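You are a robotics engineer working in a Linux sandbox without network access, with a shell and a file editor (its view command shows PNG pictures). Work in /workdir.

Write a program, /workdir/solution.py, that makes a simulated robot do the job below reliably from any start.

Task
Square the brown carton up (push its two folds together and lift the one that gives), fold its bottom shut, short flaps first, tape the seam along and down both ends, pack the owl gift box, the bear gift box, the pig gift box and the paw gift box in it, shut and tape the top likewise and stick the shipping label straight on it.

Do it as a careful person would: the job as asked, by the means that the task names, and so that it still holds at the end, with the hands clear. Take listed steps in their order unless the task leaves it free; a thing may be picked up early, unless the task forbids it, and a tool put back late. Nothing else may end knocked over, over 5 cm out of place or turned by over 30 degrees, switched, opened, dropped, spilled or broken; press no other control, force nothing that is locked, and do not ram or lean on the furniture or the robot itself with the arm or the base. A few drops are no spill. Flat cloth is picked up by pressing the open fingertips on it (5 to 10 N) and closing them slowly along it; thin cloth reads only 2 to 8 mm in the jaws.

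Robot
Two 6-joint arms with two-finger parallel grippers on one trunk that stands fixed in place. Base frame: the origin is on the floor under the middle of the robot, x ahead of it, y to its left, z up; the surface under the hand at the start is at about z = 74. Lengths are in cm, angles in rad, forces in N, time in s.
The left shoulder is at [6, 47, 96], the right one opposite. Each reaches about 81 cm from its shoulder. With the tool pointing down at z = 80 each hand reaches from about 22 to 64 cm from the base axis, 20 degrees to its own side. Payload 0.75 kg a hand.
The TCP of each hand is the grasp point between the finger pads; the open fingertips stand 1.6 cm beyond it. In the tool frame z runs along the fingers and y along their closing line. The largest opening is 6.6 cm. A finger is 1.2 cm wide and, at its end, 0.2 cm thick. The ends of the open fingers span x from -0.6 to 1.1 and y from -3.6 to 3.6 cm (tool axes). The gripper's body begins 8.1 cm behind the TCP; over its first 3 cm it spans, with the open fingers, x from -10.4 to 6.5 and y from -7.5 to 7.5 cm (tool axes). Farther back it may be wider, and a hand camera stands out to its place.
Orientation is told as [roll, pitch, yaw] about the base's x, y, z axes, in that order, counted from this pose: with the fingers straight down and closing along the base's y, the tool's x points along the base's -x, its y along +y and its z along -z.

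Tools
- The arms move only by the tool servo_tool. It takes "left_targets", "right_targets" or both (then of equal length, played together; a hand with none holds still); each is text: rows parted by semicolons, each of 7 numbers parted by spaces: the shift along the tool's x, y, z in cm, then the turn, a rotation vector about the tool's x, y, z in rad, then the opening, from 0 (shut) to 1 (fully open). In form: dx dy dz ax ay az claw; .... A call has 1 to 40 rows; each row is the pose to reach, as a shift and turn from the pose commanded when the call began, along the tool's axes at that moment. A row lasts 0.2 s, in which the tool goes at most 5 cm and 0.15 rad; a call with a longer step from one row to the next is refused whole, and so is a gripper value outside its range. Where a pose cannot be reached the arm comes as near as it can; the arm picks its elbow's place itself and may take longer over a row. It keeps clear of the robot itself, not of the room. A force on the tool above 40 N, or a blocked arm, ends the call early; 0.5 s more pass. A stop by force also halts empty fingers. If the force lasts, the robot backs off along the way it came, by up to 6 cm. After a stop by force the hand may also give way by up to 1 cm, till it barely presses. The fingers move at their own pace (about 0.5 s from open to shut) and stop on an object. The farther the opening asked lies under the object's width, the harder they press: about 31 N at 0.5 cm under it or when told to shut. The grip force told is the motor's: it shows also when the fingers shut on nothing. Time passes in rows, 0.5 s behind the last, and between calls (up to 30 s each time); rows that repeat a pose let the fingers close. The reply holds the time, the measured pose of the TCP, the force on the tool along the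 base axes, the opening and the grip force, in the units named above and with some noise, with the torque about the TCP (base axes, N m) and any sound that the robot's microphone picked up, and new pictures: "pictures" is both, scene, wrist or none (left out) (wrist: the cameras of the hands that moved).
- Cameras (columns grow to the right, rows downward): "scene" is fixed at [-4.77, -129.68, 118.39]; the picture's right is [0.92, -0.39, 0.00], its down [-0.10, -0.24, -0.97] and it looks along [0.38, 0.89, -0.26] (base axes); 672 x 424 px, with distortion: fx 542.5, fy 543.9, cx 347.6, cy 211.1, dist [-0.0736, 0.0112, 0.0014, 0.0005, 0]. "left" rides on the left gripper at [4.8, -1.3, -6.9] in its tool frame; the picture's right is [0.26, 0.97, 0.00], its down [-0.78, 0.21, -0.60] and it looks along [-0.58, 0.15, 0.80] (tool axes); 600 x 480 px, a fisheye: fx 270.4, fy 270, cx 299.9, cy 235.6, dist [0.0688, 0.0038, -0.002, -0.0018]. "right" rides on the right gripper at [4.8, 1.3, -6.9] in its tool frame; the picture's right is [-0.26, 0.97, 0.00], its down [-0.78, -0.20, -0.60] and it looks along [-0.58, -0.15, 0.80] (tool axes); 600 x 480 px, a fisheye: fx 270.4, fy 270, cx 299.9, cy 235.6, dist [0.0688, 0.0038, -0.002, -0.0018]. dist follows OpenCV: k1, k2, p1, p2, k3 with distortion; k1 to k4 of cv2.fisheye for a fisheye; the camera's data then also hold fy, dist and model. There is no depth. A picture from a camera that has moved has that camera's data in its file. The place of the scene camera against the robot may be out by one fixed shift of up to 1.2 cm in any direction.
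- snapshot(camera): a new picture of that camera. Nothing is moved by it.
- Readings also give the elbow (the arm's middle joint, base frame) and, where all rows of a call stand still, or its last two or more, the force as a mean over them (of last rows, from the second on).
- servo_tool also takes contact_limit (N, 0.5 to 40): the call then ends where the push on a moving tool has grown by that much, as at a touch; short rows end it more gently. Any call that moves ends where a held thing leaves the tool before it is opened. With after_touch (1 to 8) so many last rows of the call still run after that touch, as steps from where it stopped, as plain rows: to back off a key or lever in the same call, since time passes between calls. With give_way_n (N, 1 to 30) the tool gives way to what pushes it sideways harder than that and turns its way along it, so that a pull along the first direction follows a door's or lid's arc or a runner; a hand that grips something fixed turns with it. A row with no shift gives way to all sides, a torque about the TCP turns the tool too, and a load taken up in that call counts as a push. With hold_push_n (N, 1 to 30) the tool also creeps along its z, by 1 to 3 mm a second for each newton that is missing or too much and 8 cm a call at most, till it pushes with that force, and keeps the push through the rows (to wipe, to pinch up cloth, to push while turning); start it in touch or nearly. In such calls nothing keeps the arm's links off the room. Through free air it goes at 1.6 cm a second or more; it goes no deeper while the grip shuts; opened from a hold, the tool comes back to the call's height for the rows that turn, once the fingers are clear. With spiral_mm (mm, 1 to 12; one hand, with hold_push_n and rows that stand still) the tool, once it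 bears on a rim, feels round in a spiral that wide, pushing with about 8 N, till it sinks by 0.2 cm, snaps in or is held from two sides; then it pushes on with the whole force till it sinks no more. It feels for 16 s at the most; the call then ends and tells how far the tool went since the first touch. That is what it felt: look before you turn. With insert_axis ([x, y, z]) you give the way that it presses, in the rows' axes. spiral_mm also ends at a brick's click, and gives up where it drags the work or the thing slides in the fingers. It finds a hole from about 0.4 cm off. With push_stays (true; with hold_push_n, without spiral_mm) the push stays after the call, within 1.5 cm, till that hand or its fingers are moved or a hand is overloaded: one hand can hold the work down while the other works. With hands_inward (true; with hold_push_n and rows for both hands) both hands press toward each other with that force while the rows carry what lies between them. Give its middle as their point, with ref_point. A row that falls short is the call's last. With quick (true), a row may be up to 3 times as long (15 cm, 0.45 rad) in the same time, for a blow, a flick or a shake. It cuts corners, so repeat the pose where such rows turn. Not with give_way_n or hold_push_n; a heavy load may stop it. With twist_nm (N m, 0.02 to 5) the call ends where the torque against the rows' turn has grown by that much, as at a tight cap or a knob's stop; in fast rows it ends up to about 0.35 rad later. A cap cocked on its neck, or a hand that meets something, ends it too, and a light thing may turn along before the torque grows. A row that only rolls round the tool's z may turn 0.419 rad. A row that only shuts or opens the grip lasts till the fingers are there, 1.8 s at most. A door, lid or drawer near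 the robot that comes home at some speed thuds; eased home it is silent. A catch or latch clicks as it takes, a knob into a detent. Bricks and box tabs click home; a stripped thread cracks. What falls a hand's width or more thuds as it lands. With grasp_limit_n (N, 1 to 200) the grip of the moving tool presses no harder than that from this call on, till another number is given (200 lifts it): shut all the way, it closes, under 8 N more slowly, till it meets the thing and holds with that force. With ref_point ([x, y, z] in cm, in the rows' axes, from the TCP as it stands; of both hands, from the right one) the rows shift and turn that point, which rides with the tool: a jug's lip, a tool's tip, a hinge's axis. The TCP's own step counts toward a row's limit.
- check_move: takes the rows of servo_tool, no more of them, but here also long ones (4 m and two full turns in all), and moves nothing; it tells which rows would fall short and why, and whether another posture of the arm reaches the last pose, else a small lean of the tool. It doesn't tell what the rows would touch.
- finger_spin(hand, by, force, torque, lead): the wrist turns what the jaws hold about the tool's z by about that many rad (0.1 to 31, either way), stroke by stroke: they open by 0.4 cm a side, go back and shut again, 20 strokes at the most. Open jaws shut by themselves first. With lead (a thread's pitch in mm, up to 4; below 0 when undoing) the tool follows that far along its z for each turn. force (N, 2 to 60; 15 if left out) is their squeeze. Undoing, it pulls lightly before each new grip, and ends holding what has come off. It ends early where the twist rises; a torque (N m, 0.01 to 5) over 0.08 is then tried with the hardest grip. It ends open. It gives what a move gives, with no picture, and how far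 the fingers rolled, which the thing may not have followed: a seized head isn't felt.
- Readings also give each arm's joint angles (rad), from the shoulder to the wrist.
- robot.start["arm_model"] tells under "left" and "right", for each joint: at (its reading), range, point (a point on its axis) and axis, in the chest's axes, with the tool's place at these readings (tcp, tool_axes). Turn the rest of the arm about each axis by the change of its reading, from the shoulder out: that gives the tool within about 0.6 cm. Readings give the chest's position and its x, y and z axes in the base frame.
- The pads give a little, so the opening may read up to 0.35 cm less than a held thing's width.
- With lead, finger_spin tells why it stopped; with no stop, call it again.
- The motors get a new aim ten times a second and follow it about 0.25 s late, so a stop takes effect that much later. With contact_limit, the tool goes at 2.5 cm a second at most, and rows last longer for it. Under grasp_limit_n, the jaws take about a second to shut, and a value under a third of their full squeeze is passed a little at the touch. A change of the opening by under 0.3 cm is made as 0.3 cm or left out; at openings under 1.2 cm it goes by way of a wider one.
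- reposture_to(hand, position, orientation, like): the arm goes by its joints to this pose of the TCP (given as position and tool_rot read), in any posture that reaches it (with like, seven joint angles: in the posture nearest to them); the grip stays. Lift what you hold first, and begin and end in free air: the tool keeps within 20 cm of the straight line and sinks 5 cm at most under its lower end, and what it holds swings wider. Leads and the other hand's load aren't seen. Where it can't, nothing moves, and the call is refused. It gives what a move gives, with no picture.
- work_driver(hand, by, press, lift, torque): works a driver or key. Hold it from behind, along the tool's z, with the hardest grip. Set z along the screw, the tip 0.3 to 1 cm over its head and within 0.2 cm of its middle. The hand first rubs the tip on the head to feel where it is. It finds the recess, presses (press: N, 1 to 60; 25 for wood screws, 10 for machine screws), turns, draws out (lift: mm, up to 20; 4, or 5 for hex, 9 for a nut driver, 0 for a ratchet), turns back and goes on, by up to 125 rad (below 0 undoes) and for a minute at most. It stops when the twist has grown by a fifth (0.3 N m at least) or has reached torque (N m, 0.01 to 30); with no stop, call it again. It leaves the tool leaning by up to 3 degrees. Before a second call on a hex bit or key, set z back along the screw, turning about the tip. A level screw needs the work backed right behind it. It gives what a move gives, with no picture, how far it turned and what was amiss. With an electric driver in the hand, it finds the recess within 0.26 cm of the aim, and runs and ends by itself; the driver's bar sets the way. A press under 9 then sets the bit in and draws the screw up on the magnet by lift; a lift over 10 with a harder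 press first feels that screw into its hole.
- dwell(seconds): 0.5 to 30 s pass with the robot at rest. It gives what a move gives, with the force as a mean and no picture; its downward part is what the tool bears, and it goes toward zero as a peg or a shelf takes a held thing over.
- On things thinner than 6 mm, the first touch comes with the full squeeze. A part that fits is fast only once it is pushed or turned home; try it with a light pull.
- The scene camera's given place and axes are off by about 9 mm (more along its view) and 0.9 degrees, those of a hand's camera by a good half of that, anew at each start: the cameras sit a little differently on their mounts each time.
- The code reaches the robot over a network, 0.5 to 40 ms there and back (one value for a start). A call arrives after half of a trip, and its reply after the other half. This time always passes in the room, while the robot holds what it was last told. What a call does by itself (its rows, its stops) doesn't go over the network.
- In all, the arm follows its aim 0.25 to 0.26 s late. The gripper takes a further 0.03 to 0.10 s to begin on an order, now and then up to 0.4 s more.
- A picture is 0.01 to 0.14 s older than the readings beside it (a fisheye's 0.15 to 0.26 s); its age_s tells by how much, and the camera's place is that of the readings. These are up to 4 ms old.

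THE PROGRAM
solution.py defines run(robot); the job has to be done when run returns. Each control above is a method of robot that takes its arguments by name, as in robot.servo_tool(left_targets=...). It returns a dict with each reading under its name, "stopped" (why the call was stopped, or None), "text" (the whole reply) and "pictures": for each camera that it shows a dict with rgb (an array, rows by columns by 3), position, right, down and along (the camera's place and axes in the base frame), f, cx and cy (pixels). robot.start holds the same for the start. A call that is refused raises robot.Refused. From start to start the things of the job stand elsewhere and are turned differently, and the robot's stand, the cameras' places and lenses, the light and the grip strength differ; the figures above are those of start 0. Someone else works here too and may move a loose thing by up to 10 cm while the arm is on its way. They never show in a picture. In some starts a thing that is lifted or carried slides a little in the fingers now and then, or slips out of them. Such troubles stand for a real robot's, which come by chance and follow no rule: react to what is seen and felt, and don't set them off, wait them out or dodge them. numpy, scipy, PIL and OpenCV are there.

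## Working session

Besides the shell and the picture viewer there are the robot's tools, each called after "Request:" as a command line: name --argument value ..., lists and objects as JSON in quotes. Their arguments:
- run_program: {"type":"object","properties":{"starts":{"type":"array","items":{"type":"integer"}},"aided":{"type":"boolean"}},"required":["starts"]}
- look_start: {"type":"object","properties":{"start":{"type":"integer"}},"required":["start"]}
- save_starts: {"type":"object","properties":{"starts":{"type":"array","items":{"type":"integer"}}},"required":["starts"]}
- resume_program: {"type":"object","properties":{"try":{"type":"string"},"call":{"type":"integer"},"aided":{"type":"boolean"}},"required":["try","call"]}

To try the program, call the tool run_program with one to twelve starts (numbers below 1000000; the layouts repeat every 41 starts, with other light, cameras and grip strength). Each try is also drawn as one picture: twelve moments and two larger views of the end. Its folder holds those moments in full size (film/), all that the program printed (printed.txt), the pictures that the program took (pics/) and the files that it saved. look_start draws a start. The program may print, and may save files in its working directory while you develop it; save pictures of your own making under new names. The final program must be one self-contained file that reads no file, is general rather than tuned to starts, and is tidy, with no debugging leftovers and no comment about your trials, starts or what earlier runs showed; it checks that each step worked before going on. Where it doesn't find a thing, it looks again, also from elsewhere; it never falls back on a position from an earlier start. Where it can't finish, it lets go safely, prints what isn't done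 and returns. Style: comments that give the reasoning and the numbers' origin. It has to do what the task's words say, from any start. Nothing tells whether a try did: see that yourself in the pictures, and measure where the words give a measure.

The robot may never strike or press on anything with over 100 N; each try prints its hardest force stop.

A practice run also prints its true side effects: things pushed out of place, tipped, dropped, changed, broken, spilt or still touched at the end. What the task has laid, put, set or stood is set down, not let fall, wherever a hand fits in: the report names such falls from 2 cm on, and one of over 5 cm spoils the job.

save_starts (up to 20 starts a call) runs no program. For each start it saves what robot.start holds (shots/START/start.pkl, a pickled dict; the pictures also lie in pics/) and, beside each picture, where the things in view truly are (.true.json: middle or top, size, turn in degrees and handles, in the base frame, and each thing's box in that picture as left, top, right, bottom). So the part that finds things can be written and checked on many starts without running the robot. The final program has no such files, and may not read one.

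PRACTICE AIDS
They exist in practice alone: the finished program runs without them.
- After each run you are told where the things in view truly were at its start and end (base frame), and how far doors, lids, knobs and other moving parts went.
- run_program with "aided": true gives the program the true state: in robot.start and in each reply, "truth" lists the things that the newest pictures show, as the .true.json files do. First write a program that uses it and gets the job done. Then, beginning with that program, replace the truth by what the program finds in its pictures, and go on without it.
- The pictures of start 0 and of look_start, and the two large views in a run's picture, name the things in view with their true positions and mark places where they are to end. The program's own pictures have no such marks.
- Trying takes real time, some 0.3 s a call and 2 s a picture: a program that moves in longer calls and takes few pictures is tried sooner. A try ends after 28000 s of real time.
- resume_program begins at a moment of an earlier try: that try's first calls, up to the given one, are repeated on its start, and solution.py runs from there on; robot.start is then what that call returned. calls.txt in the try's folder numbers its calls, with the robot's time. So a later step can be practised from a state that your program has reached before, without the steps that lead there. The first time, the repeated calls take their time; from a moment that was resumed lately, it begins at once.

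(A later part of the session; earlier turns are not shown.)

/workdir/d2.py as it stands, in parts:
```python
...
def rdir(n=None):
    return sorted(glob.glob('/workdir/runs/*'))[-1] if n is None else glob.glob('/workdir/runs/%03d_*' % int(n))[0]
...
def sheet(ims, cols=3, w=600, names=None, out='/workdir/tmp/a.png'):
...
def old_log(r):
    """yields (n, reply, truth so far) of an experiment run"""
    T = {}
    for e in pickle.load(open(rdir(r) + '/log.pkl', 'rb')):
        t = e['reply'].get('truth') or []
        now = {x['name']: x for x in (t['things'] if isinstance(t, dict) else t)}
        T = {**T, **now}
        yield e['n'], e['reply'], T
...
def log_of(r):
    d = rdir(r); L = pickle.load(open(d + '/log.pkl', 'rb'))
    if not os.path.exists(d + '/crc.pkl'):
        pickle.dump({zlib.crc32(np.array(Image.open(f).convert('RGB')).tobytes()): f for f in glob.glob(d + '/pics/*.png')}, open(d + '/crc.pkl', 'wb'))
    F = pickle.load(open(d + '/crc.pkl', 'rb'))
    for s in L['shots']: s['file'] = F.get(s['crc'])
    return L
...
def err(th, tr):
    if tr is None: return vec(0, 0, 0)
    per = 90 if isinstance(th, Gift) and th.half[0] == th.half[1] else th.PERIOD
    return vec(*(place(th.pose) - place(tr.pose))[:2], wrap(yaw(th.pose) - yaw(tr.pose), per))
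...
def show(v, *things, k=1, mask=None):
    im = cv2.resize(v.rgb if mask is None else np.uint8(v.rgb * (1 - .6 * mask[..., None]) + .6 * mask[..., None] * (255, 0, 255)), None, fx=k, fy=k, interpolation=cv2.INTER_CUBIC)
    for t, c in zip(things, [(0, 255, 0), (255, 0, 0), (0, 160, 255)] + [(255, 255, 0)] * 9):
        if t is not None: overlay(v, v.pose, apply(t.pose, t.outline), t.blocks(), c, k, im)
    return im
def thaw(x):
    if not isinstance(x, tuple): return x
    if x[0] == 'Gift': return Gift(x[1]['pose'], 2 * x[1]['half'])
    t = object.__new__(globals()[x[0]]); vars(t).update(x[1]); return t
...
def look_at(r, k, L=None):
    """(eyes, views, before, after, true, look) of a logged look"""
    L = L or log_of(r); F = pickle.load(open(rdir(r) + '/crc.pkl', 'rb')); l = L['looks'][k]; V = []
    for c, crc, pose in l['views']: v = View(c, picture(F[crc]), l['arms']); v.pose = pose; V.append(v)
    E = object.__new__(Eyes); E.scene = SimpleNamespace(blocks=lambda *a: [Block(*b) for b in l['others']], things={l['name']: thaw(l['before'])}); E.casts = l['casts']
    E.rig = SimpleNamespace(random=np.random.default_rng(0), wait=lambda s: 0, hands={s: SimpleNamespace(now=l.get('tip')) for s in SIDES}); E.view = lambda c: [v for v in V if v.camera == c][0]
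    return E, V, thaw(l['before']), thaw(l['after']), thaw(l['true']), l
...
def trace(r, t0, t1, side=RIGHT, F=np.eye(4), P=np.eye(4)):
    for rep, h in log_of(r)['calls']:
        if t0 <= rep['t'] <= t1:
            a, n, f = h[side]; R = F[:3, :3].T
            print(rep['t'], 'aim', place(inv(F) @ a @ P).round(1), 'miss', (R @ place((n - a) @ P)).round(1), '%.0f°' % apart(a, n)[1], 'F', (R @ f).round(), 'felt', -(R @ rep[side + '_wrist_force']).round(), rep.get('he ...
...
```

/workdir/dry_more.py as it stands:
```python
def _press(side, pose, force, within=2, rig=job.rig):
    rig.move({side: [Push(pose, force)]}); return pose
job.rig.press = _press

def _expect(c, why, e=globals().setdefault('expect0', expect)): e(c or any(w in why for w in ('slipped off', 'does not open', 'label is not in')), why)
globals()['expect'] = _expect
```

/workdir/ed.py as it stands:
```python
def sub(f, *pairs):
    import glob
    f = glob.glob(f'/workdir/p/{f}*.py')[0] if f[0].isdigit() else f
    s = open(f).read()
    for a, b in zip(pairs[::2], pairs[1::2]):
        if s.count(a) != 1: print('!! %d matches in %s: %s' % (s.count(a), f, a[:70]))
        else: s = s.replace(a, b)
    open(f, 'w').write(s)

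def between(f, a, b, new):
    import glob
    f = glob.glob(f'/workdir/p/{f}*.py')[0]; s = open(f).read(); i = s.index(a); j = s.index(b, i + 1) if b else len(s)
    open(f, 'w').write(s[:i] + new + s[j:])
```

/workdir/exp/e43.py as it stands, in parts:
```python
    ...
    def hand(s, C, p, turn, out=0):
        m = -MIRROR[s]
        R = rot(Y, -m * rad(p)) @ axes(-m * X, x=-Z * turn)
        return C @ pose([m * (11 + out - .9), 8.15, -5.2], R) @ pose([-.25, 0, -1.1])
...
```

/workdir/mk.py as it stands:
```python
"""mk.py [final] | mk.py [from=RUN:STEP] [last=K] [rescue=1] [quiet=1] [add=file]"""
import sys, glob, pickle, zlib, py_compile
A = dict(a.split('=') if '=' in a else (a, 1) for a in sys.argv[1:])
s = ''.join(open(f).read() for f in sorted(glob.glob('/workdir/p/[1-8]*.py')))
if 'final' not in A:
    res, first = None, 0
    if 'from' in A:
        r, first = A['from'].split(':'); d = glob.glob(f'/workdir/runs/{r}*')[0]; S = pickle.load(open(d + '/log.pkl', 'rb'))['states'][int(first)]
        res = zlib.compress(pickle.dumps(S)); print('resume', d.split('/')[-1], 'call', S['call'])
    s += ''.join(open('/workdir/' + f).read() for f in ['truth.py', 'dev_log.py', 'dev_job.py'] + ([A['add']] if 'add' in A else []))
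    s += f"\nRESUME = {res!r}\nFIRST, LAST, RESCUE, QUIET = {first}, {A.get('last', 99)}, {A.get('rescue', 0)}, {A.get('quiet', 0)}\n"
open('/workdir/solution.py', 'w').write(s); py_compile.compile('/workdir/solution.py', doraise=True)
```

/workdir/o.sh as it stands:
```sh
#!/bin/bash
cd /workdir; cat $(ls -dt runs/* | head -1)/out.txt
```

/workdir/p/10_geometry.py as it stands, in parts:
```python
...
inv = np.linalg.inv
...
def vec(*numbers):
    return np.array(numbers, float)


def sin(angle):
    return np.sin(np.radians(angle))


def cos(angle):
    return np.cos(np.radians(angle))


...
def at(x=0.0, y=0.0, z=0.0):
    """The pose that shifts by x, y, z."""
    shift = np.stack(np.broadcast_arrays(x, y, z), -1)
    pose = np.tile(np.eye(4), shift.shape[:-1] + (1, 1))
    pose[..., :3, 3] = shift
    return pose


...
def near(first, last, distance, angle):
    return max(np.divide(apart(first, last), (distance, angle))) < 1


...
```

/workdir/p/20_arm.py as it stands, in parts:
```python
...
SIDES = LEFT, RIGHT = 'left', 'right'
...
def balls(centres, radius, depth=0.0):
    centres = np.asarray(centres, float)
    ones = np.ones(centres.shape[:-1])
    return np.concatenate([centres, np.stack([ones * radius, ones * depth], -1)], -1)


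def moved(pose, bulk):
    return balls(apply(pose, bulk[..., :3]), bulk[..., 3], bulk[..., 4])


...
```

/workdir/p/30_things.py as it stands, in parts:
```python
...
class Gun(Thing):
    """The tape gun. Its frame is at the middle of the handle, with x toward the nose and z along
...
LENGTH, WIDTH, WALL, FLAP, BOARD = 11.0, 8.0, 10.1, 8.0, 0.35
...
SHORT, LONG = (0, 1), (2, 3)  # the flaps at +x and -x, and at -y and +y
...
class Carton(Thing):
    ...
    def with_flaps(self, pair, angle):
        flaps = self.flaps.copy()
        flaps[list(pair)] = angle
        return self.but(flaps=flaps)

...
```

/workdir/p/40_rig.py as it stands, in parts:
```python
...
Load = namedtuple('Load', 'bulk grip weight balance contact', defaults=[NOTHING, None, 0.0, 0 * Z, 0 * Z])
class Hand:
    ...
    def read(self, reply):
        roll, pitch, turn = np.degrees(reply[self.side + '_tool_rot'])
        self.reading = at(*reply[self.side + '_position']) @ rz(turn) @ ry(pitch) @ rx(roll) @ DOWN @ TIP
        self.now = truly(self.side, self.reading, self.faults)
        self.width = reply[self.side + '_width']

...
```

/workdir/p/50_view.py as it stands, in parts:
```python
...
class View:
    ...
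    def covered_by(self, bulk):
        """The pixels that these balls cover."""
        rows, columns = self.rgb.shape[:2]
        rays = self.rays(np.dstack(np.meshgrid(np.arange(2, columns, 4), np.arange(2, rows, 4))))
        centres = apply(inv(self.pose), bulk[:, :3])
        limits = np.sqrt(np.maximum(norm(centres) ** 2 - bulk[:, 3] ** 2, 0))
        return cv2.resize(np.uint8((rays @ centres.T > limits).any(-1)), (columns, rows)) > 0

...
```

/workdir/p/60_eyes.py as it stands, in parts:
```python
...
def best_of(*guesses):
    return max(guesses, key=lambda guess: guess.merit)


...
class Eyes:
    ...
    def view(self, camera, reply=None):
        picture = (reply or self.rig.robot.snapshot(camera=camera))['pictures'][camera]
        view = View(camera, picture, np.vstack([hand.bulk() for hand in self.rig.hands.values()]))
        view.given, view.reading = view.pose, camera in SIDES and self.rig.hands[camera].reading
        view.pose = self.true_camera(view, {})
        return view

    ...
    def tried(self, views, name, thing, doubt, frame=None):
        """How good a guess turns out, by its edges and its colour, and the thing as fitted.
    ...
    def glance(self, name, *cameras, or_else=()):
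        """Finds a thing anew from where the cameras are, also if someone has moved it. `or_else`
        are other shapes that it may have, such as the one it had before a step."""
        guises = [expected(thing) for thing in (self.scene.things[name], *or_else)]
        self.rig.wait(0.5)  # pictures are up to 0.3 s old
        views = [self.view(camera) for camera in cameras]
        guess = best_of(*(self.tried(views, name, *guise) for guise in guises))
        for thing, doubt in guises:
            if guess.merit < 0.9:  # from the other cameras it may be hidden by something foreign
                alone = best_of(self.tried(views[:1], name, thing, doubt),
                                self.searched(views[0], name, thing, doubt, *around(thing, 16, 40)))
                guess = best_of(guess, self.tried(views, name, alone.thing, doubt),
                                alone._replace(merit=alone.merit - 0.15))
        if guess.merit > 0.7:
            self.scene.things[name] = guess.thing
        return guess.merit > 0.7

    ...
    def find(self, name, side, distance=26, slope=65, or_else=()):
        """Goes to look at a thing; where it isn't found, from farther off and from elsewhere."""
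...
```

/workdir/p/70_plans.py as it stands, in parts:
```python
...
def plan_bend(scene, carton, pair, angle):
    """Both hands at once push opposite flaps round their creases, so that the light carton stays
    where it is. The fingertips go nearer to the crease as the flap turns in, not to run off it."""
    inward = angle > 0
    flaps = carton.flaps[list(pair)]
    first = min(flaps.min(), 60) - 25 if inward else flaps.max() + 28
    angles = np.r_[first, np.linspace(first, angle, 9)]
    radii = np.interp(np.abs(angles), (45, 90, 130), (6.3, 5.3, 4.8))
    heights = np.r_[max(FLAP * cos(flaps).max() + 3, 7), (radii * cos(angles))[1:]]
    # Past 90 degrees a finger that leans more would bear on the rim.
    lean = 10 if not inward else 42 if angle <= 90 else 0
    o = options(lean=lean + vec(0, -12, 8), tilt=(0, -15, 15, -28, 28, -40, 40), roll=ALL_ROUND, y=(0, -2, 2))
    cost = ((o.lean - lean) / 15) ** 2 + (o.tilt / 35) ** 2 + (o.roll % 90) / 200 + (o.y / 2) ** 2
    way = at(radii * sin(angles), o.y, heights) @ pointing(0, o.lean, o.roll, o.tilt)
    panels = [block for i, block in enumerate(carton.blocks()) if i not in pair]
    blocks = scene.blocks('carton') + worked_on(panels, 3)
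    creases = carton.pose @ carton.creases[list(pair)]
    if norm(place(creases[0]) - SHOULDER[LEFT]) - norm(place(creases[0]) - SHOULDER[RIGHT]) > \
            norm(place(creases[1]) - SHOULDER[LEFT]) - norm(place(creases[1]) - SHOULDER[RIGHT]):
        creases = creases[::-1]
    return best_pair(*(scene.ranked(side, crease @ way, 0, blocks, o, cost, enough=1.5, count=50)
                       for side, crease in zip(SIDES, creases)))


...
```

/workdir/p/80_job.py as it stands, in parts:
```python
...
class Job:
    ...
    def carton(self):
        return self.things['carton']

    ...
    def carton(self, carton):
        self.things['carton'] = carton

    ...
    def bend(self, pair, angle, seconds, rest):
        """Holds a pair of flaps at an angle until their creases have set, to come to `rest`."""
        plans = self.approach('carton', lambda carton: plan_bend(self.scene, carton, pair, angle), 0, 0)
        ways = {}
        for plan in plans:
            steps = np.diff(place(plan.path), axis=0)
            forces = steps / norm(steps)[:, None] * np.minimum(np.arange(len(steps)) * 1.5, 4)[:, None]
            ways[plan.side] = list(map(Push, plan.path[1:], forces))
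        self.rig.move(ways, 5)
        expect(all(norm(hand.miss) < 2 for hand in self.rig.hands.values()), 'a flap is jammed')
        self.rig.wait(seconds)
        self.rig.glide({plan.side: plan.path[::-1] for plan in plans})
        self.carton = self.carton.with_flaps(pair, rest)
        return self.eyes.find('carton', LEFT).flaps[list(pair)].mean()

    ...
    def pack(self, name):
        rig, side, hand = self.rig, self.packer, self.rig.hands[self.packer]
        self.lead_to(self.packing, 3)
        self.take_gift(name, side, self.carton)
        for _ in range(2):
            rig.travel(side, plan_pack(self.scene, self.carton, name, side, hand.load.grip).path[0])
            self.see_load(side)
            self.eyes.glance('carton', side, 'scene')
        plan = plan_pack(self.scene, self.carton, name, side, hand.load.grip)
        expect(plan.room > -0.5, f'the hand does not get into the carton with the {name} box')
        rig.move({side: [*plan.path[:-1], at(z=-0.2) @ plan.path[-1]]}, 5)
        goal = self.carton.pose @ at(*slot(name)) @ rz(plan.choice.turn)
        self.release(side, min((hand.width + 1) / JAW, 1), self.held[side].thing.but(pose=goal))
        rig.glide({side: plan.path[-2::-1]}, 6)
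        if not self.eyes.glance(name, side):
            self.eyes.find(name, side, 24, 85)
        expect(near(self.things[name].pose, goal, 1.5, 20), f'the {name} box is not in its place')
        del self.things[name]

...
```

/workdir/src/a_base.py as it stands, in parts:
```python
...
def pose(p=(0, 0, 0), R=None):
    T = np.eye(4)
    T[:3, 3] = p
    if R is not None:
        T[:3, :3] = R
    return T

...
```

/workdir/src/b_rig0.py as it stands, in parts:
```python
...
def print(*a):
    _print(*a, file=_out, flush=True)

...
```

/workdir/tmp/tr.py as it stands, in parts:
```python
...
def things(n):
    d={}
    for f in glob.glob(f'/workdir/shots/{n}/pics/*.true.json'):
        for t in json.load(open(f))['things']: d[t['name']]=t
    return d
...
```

```bash
cd /workdir && export OMP_NUM_THREADS=1 OPENBLAS_NUM_THREADS=1 && cat > tmp/e.py <<'E'
from ed import *
sub('70',"""    first = min(flaps.min(), 60) - 25 if inward else flaps.max() + 28
    angles = np.r_[first, np.linspace(first, angle, 9)]
    radii = np.interp(np.abs(angles), (45, 90, 130), (6.3, 5.3, 4.8))
    heights = np.r_[max(FLAP * cos(flaps).max() + 3, 7), (radii * cos(angles))[1:]]
""","""    first = min(flaps.min(), 50) if inward else flaps.max()
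    angles = np.linspace(first, angle, 9)
    radii = np.interp(angles * np.sign(angle), (-45, 0, 45, 90, 130), (7, 6.3, 6.3, 5.3, 4.8))
    ends = vec(FLAP, radii[0]) * sin(first)
    beside = ends.min() - 2.7 if inward else ends.max() + 2.9
    xs = np.r_[beside, beside, radii * sin(angles)]
    heights = np.r_[max(FLAP * cos(flaps).max() + 3, 7), radii[0] * cos(first), radii * cos(angles)]
""","way = at(radii * sin(angles), o.y, heights)","way = at(xs, o.y, heights)")
sub('80',"np.minimum(np.arange(len(steps)) * 1.5, 4)[:, None]","np.clip(np.arange(len(steps)) * 1.5 - 1.5, 0, 4)[:, None]",
"""        self.carton = self.carton.with_flaps(pair, rest)
        return self.eyes.find('carton', LEFT).flaps[list(pair)].mean()""","""        before, self.carton = self.carton, self.carton.with_flaps(pair, rest)
        missed = [before, *(before.with_flaps([flap], rest) for flap in pair)] if angle > 0 else []
        return self.eyes.find('carton', LEFT, or_else=missed).flaps[list(pair)].mean()""",
"""            self.eyes.glance('carton', side, 'scene')
        plan = plan_pack""","""            # The box hides much of the carton, so this look only tells whether that was moved.
            before = self.carton
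            if self.eyes.glance('carton', side, 'scene') and near(before.pose, self.carton.pose, 1.2, 5):
                self.carton = before
        plan = plan_pack""")
sub('60',"""        guess = best_of(*(self.tried(views, name, *guise) for guise in guises))
""","""        for view, hand in itertools.product(views, self.rig.hands.values()):
            load = moved(hand.now, hand.load.bulk)
            view.clear &= ~view.covered_by(balls(load[:, :3], load[:, 3] + 0.5))
        guess, *others = (self.tried(views, name, *guise) for guise in guises)
        guess = best_of(guess, *(other._replace(merit=other.merit - 0.06) for other in others))
""")
E
PYTHONPATH=. python3 tmp/e.py && cat > tmp/t.py <<'E'
exec(open('/workdir/d2.py').read())
L=log_of(78)
for k in (9,11,17,19,27,29,35,37,46):
    E,V,b,a,t,l=look_at(78,k,L)
    if l['name']!='carton': print(k,l['name']); continue
    g=L['looks'][k-1]; oe=[]
    for s,h in E.rig.hands.items(): h.now=at(); h.load=Load()
    if g['kind']=='grip': th=thaw(g['after']); E.rig.hands[LEFT].load=Load(moved(th.pose,th.bulk))
    else: B=b.with_flaps(LONG,-45); oe=[B,B.with_flaps([2],53),B.with_flaps([3],53)]
    M=[]; tr=E.tried; E.tried=lambda *a:(M.append(tr(*a)),M[-1])[1]
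    ok=E.glance('carton',*[v.camera for v in V],or_else=oe); th=E.scene.things['carton']; print(k,ok,np.round([m.merit for m in M][:4],2),err(th,t),(th.flaps-t.flaps).round())
E
python3 tmp/t.py; python3 dry.py "[0,1]"; python3 mk.py from=078:15 quiet=1
```

```text
9 True [0.97] [ 0.04 -0.15 -0.09] [-6.  0.  4.  0.]
11 True [0.81 0.16 0.17 0.27] [-0.2  -0.26 -0.15] [ -9. -17.   2.   1.]
17 True [0.96] [-0.12  0.05  0.29] [ 4. -1.  2. -0.]
19 True [0.96] [-0.09  0.06  0.48] [ 5. -0.  2.  1.]
27 True [0.96] [-0.14  0.07  0.03] [ 2. -3.  1.  2.]
29 True [0.99] [-0.14  0.09  0.12] [ 1. -2.  0.  1.]
35 True [0.97] [-0.07 -0.1  -0.15] [-4. -0.  2.  1.]
37 True [0.97] [-0.05 -0.24  0.04] [-4. -0.  2. -1.]
46 True [0.78 0.85 0.71 0.91] [-0.09  0.04  0.76] [-2.  3. -1. 21.]
0 left 119s cpu 22: TROUBLE 3 the fingertips slipped over the fold < square_up raise_walls
1 left 108s cpu 15: TROUBLE 3 the fingertips slipped over the fold < square_up raise_walls
resume 078_start0 call 526
```

```bash
cd /workdir && echo "globals()['STIFFNESS'] = np.full(6, 1e6)" >> dry_more.py
```

```text
(no output)
```

Request:
resume_program --try "078_start0" --call 526 --aided true

```text
start 0: the program ran to its end; ended at 1458 s after 166 calls; force stops 0; side effects: pk label is still touched; picture: runs/079_start0/film.png
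truly, at the start (base frame, cm): owl gift box middle [43.1, 8.4, 76.1], turned -102.0 degrees; brown carton inside top [37.0, -23.0, 82.3], turned -90.0 degrees; bear gift box middle [34.1, 15.7, 75.6], turned -117.0 degrees; pig gift box middle [29.8, 4.2, 75.7], turned 160.0 degrees; paw gift box middle [34.9, -8.5, 75.4], turned 88.0 degrees; shipping label middle [53.5, 1.5, 81.5], turned -90.0 degrees; brown carton back wall middle [41.5, -39.0, 75.1], turned to 178.0 degrees (shut 90.0, open 0.0); brown carton right wall middle [41.5, -42.0, 74.5], turned to 2.0 degrees (shut 90.0, open 0.0); brown carton back bottom flap middle [32.4, -39.0, 75.1], turned to 0.0 degrees (shut 90.0, open 0.0); brown carton back top flap middle [50.6, -39.0, 75.1], turned to 0.0 degrees (shut 90.0, open 0.0); brown carton right bottom flap middle [32.8, -42.0, 74.5], turned to -0.0 degrees (shut 90.0, open 0.0); brown carton right top flap middle [50.2, -42.0, 74.5], turned to -0.0 degrees (shut 90.0, open 0.0); brown carton front bottom flap middle [32.4, -23.0, 74.2], turned to 0.0 degrees (shut 90.0, open 0.0); brown carton left wall middle [41.5, -20.0, 74.8], turned to 2.0 degrees (shut 90.0, open 0.0); brown carton front top flap middle [50.6, -23.0, 74.2], turned to 0.0 degrees (shut 90.0, open 0.0); brown carton left bottom flap middle [32.8, -20.0, 74.8], turned to 0.0 degrees (shut 90.0, open 0.0)
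truly, at the end (base frame, cm): brown carton middle [30.7, -14.2, 79.2], turned 141.0 degrees; shipping label middle [33.4, 40.5, 102.3], turned 161.0 degrees; little owl middle [31.5, 41.0, 75.9], turned -90.0 degrees; picket fence middle [39.5, 42.5, 75.9], turned -90.0 degrees; brown carton front top flap middle [33.3, -11.0, 84.2], turned to 90.8 degrees (shut 90.0, open 0.0); picket fence middle [47.0, 41.0, 75.9], turned -90.0 degrees; brown carton left top flap middle [41.4, -12.2, 83.3], turned to 98.5 degrees (shut 90.0, open 0.0); brown carton left wall middle [44.6, -14.7, 79.2], turned to 90.0 degrees (shut 90.0, open 0.0); cottage roof middle [51.0, 55.5, 78.3], turned -90.0 degrees; brown carton back top flap middle [38.4, -4.6, 84.2], turned to 90.8 degrees (shut 90.0, open 0.0); brown carton right top flap middle [30.2, -3.3, 83.3], turned to 98.4 degrees (shut 90.0, open 0.0); red tape gun middle [45.4, -66.1, 76.9], turned 12.0 degrees
truly, parts that move: brown carton back wall turns from 90 (shut) to 0 (open) degrees: 178 at the start, 90 to 178 on the way, 90 at the end; brown carton right wall turns from 90 (shut) to 0 (open) degrees: 2 at the start, 2 to 90 on the way, 90 at the end; brown carton back bottom flap turns from 90 (shut) to 0 (open) degrees: 0 at the start, 0 to 90.5 on the way, 90.2 at the end; brown carton back top flap turns from 90 (shut) to 0 (open) degrees: 0 at the start, -80.1 to 90.8 on the way, 90.8 at the end; brown carton right bottom flap turns from 90 (shut) to 0 (open) degrees: -0 at the start, -0 to 92.9 on the way, 89.9 at the end; brown carton right top flap turns from 90 (shut) to 0 (open) degrees: -0 at the start, -43.7 to 157.9 on the way, 98.4 at the end; brown carton front bottom flap turns from 90 (shut)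 to 0 (open) degrees: 0 at the start, 0 to 90.5 on the way, 90 at the end; brown carton left wall turns from 90 (shut) to 0 (open) degrees: 2 at the start, 2 to 90 on the way, 90 at the end
Could not stick the label on: the label is not in the fingers
Could not stick the label on: the label is not in the fingers
Could not stick the label on: the feeder is not where it seemed to be
Not done: stick the label on
```

```bash
cd /workdir && ./o.sh
```

```text
 1122 == 15 fold the long top flaps
 1185 #2 see carton ls 0.97 err [ 0.  -0.   0.2  0.4] [-1 -6  6  4  0] true [ 35.8  -7.8  84.2 141.3] [ 0 96 95 54 54]
 1185 == 16 tape the top
 1227 #7 grip gun 0.95 [-0.1  0.   0.1  0.5 -1.4  0.6] roller err [ 0.3  0.2 15.4]
 1235 #8 grip gun 1.04 [-0.   0.1  0.2  0.6  1.8  0.1] roller err [-0.1 -0.1 -0.3]
 1247 heard snap, rip, rip, rip
 1278 heard rip, rip, snap, rip
 1282 heard snap
 1301 #9 grip gun 0.98 [ 0.1 -0.  -0.2 -0.2 -3.6 -0.1] roller err [0.2 0.2 0.1]
 1323 == 17 stick the label on
 1348 TROUBLE the label is not in the fingers < stick_label:2224
 1354 == 17 stick the label on
 1359 #14 BAD feeder ls 0.70 err [  3.2   5.6  -5.2 -49.9]
 1362 #15 BAD feeder ls 0.57 err [  8.1   8.8 -10.7 -50.9]
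 1366 #16 BAD feeder ls 0.81 err [ -1.8   0.2 -17.7 -76. ]
 1374 #17 BAD feeder ls 0.66 err [ 6.  -3.7 -2.8  0. ]
 1379 #18 BAD feeder ls 0.84 err [  4.7   6.9  -9.9 -70.2]
 1385 #19 BAD feeder ls 0.71 err [ 5.9 -3.7 -2.7 -2.3]
 1390 TROUBLE the label is not in the fingers < stick_label:2224
 1396 == 17 stick the label on
 1400 #20 BAD feeder ls 0.68 err [ -0.6   6.5  -6.4 -73.3]
 1404 #21 BAD feeder ls 0.58 err [  7.1   9.8 -11.1 -45.3]
 1408 #22 BAD feeder ls 0.64 err [  -6.6    0.3  -17.3 -106.3]
 1411 #23 BAD feeder ls 0.80 err [  2.8   2.8 -20.9 -87.3]
 1418 #24 BAD feeder ls 0.67 err [ 5.8 -3.  -2.5  6.7]
 1423 #25 BAD feeder ls 0.80 err [  3.3   7.1 -10.2 -70.1]
 1429 #26 BAD feeder ls 0.65 err [ 5.8 -3.  -2.4  1.9]
 1434 #27 BAD feeder ls 0.79 err [  3.6   7.3 -10.  -70.2]
 1440 #28 BAD feeder ls 0.65 err [ 5.5 -2.9 -2.6 -2.2]
 1445 #29 BAD feeder ls 0.81 err [  3.9   7.1  -9.9 -69. ]
 1445 TROUBLE the feeder is not where it seemed to be < stick_label:2221 approach:2452
 1458 real 764 s, 103 calls, 64 pictures
```

```bash
cd /workdir && export OMP_NUM_THREADS=1 OPENBLAS_NUM_THREADS=1 && cat > tmp/t.py <<'E'
exec(open('/workdir/d2.py').read())
L=log_of(79)
print([(rep['t'],rep['left_width'],rep['left_finger_force']) for rep,h in L['calls'] if 1343<rep['t']<1356])
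print('empty', sorted({rep[s+'_width'] for rep,h in L['calls'] for s in SIDES if rep['t']<1300 and rep[s+'_width']<.3}))
F=thaw(L['looks'][13]['true']).pose; trace(79,1340,1349,LEFT,F)
c=thaw(L['looks'][6]['true']); g=L['looks'][8]; P=inv(g['tip'])@thaw(g['after']).pose@at(*Gun.ROLLER)
trace(79,1238,1290,RIGHT,c.pose,P)
ims=[look_at(79,k,L)[1][0].rgb[::-1,::-1] for k in (10,11,13,14)]
sheet(ims,4,420)
E
python3 tmp/t.py
```

```text
[(1343.1, 3.25, 0.1), (1344.9, 3.25, 0.1), (1346.7, 3.25, 0.0), (1348.2, 0.0, 30.9), (1350.2, 0.0, 30.8), (1354.0, 0.0, 30.7)]
empty [0.0]
1342.1 aim [-3.8  2.8  5. ] miss [-0.2 -0.1 -0.4] 1° F [0. 0. 0.] felt [-1.  2.  0.] 
1343.1 aim [-3.8  2.8  5. ] miss [-0.2 -0.1 -0.4] 1° F [0. 0. 0.] felt [-2.  1.  1.] 
1344.9 aim [-1.6  1.7 -0.2] miss [0.1 0.  0.4] 1° F [0. 0. 0.] felt [ 1. -2. -1.] 
1346.7 aim [ 1.4 -0.1 -0.2] miss [-0.  -0.1 -0.1] 0° F [0. 0. 0.] felt [ 2. -2. -1.] 
1348.2 aim [ 1.4 -0.1 -0.2] miss [ 0.4 -0.4  1.3] 2° F [0. 0. 0.] felt [  7.  -8. -14.] 
1238.3 aim [-11.8  -0.   -4.9] miss [-0.   0.5 -0.3] 1° F [5. 0. 0.] felt [10.  2.  4.] rip
1246.8 aim [-2.7  0.1  1.1] miss [-5.5  0.2 -0.1] 7° F [  2.   0. -13.] felt [  2.   3. -12.] snap, rip, rip, rip
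1250.0 aim [-2.7  0.1  1.1] miss [0.5 0.5 0.1] 1° F [  2.   0. -13.] felt [  4.   2. -13.] rip, rip
1253.9 aim [-2.7  0.1  1.1] miss [0.5 0.5 0.1] 1° F [  2.   0. -13.] felt [  2.   2. -14.] 
1256.6 aim [-2.7  0.1  1.1] miss [0.5 0.5 0.1] 1° F [  2.   0. -13.] felt [  2.   2. -12.] 
1260.0 aim [-2.7  0.1  1.1] miss [0.5 0.5 0.1] 1° F [  2.   0. -13.] felt [  2.   1. -12.] 
1260.7 aim [-2.7  0.1  1.1] miss [0.5 0.5 0.1] 1° F [  2.   0. -13.] felt [  3.   2. -12.] 
1269.5 aim [12.4  0.2 -4.8] miss [-2.5 -0.3  4.9] 26° F [-5. -0. -1.] felt [ 3. -2. -7.] rip, rip, rip, rip
1277.8 aim [12.4  0.2 -4.8] miss [-1.3  0.3 -0.5] 3° F [-5. -0. -1.] felt [-6. -1.  3.] rip, rip, snap, rip
1281.5 aim [16.3  0.2  8.2] miss [-0.4 -0.3 -1.1] 1° F [0. 0. 0.] felt [0. 1. 5.] snap
1285.1 aim [16.3  0.2  8.2] miss [-0.3 -0.3 -1.2] 1° F [0. 0. 0.] felt [-0.  0.  6.] 
1289.8 aim [16.3  0.2  8.2] miss [-0.3 -0.3 -1.2] 1° F [0. 0. 0.] felt [-1. -0.  5.] 
```

View /workdir/tmp/a.png

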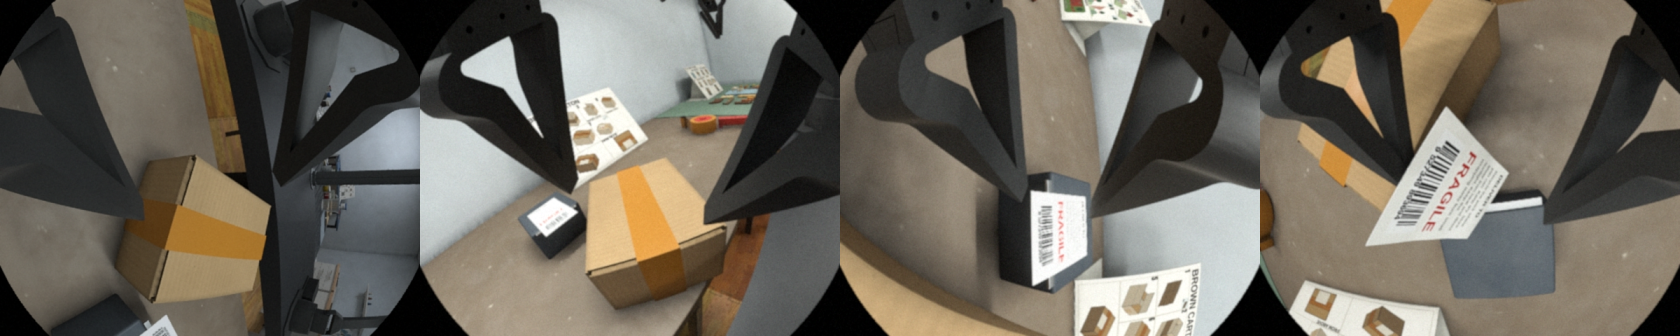

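```bash
cd /workdir && export OMP_NUM_THREADS=1 OPENBLAS_NUM_THREADS=1 && sed -n 60,119p p/20_arm.py && cat > tmp/t.py <<'E'
exec(open('/workdir/d2.py').read())
for r in (44,45):
    o=[]
    for n,rep,T in old_log(r):
        for s in SIDES:
            if s+'_width' in rep and rep[s+'_width']<4 and rep[s+'_position'][2]<86 and rep[s+'_position'][0]>40: o.append(f"{s[0]} {rep[s+'_position']} w{rep[s+'_width']} F{rep[s+'_wrist_force']} {T.get('shipping label',{}).get('centre')}")
    print(r,*list(dict.fromkeys(o))[:6],sep='\n')
L=log_of(79); print(os.listdir(rdir(79)+'/film'))
print([ (rep['t'],rep['left_joint angles'],rep['left_wrist_torque']) for rep,h in L['calls'] if 1346<rep['t']<1351])
E,V,b,a,t,l=look_at(79,13,L); E2,V2,_,a2,t2,_=look_at(79,12,L)
sheet([show(V[0],a,t,k=2)[::-1,::-1][400:900,300:900],show(V2[0],a2,t2,k=2)[::-1,::-1][350:850,300:900],cv2.resize(V[1].rgb[130:280,230:410],None,fx=3,fy=3,interpolation=cv2.INTER_CUBIC)],3,520)
E
python3 tmp/t.py
```

```text
def balls(centres, radius, depth=0.0):
    centres = np.asarray(centres, float)
    ones = np.ones(centres.shape[:-1])
    return np.concatenate([centres, np.stack([ones * radius, ones * depth], -1)], -1)


def moved(pose, bulk):
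    return balls(apply(pose, bulk[..., :3]), bulk[..., 3], bulk[..., 4])


def hand_part(*rows):
    rows = np.array(rows, float)
    return balls(rows[:, :3], rows[:, 3], -rows[:, 2])


NOTHING = np.zeros((0, 5))
# A finger is a wedge: its back flares by 22 degrees, its sides by 12.
FINGER = hand_part(*[(x, r, z, r) for x in (-0.4, 0.4) for r, z in
                     ((0.3, -0.3), (0.5, -1.3), (0.8, -2.6), (1.25, -4.3), (1.9, -6.6))],
                   (-0.2, 2, -8.8, 2.1))
# The rail that the fingers run on, the motor behind it, and the bracket opposite the camera.
PALM = hand_part(*[(x, y, -11, 1.7) for x in (-1.15, 0.65) for y in np.linspace(-6.2, 6.2, 5)],
                 *[(-0.25, 0, z, 3.2) for z in (-13.6, -16.1, -18.6, -21.6)],
                 (3, 0, -10.4, 1.5), (-4.8, 0, -14.1, 2),
                 (-10, -1, -11.2, 1.5), (-10, 1, -11.2, 1.5), (-8.9, 0, -13.2, 2.9))
CAMERA = {side: vec(4.8, 1.3 * MIRROR[side], -6.9) - place(TIP) for side in SIDES}
ROD_RADII = [3.2] * 3 + [2.4] * 4 + [3.6, 3.2] + [2.4] * 4  # from the wrist toward the shoulder


def hand_bulk(side, claw, load=NOTHING):
    finger = FINGER + vec(0, 3.3 * claw, 0, 0, 0)
    camera = hand_part((*CAMERA[side] + (0.5, 0, -0.7), 1.4))
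    return np.vstack([finger, finger * (1, -1, 1, 1, 1), camera, PALM, load])


def arm_bulk(side, joints, claw, load=NOTHING):
    """The balls of the forearm and upper arm, then those of the hand and its load."""
    crank, elbow, wrist, tip = links(side, joints)
    crank, elbow, wrist = (place(link)[..., None, :] for link in (crank, elbow, wrist))
    share = np.linspace(0, 1, 8)[:, None]
    rods = np.concatenate([wrist + share * (elbow - wrist),
                           crank + share[:5] * (SHOULDER[side] - crank)], -2)
    return np.concatenate([balls(rods, ROD_RADII, 99), moved(tip, hand_bulk(side, claw, load))], -2)


def gap_between(some, others):
    """The least gap between two sets of balls."""
    a, b = some[..., :3], others[..., :3]
    square = ((a * a).sum(-1)[..., None] + (b * b).sum(-1)[..., None, :]
              - 2 * a @ np.swapaxes(b, -1, -2))
    gaps = np.sqrt(np.maximum(square, 0)) - some[..., 3, None] - others[..., None, :, 3]
    return gaps.min((-1, -2), initial=99)


def gap_to_itself(bulk, load):
    """The gap of the hand's bracket and load from the arm that bears them."""
    return gap_between(bulk[..., -1 - len(load):, :], bulk[..., 2:len(ROD_RADII), :])


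44
l [42.81, 23.33, 81.8] w3.33 F[-1.7, 1.3, 1.5] [48.0, 25.6, 81.5]
l [42.9, 23.35, 81.99] w0.04 F[-4.4, 3.1, 7.4] [48.0, 25.7, 82.2]
l [41.11, 22.62, 82.49] w0.03 F[1.2, -1.9, -2.1] [46.2, 25.0, 82.4]
45
['00_754s.png', '01_933s.png', '02_1112s.png', '04_1224s.png', '07_1362s.png', '05_1301s.png', '11_1458s.png', '03_1185s.png', '06_1329s.png', '08_1385s.png', '10_1429s.png', '09_1411s.png']
[(1346.7, [0.955, 0.759, 0.0, 1.66, -2.316, 0.454, -2.143], [-0.02, -0.05, 0.02]), (1348.2, [0.955, 0.745, 0.0, 1.649, -2.32, 0.463, -2.136], [-0.17, -0.27, 0.09]), (1350.2, [0.955, 0.745, 0.0, 1.649, -2.321, 0.463, -2.136], [-0.12, -0.26, 0.11])]
```

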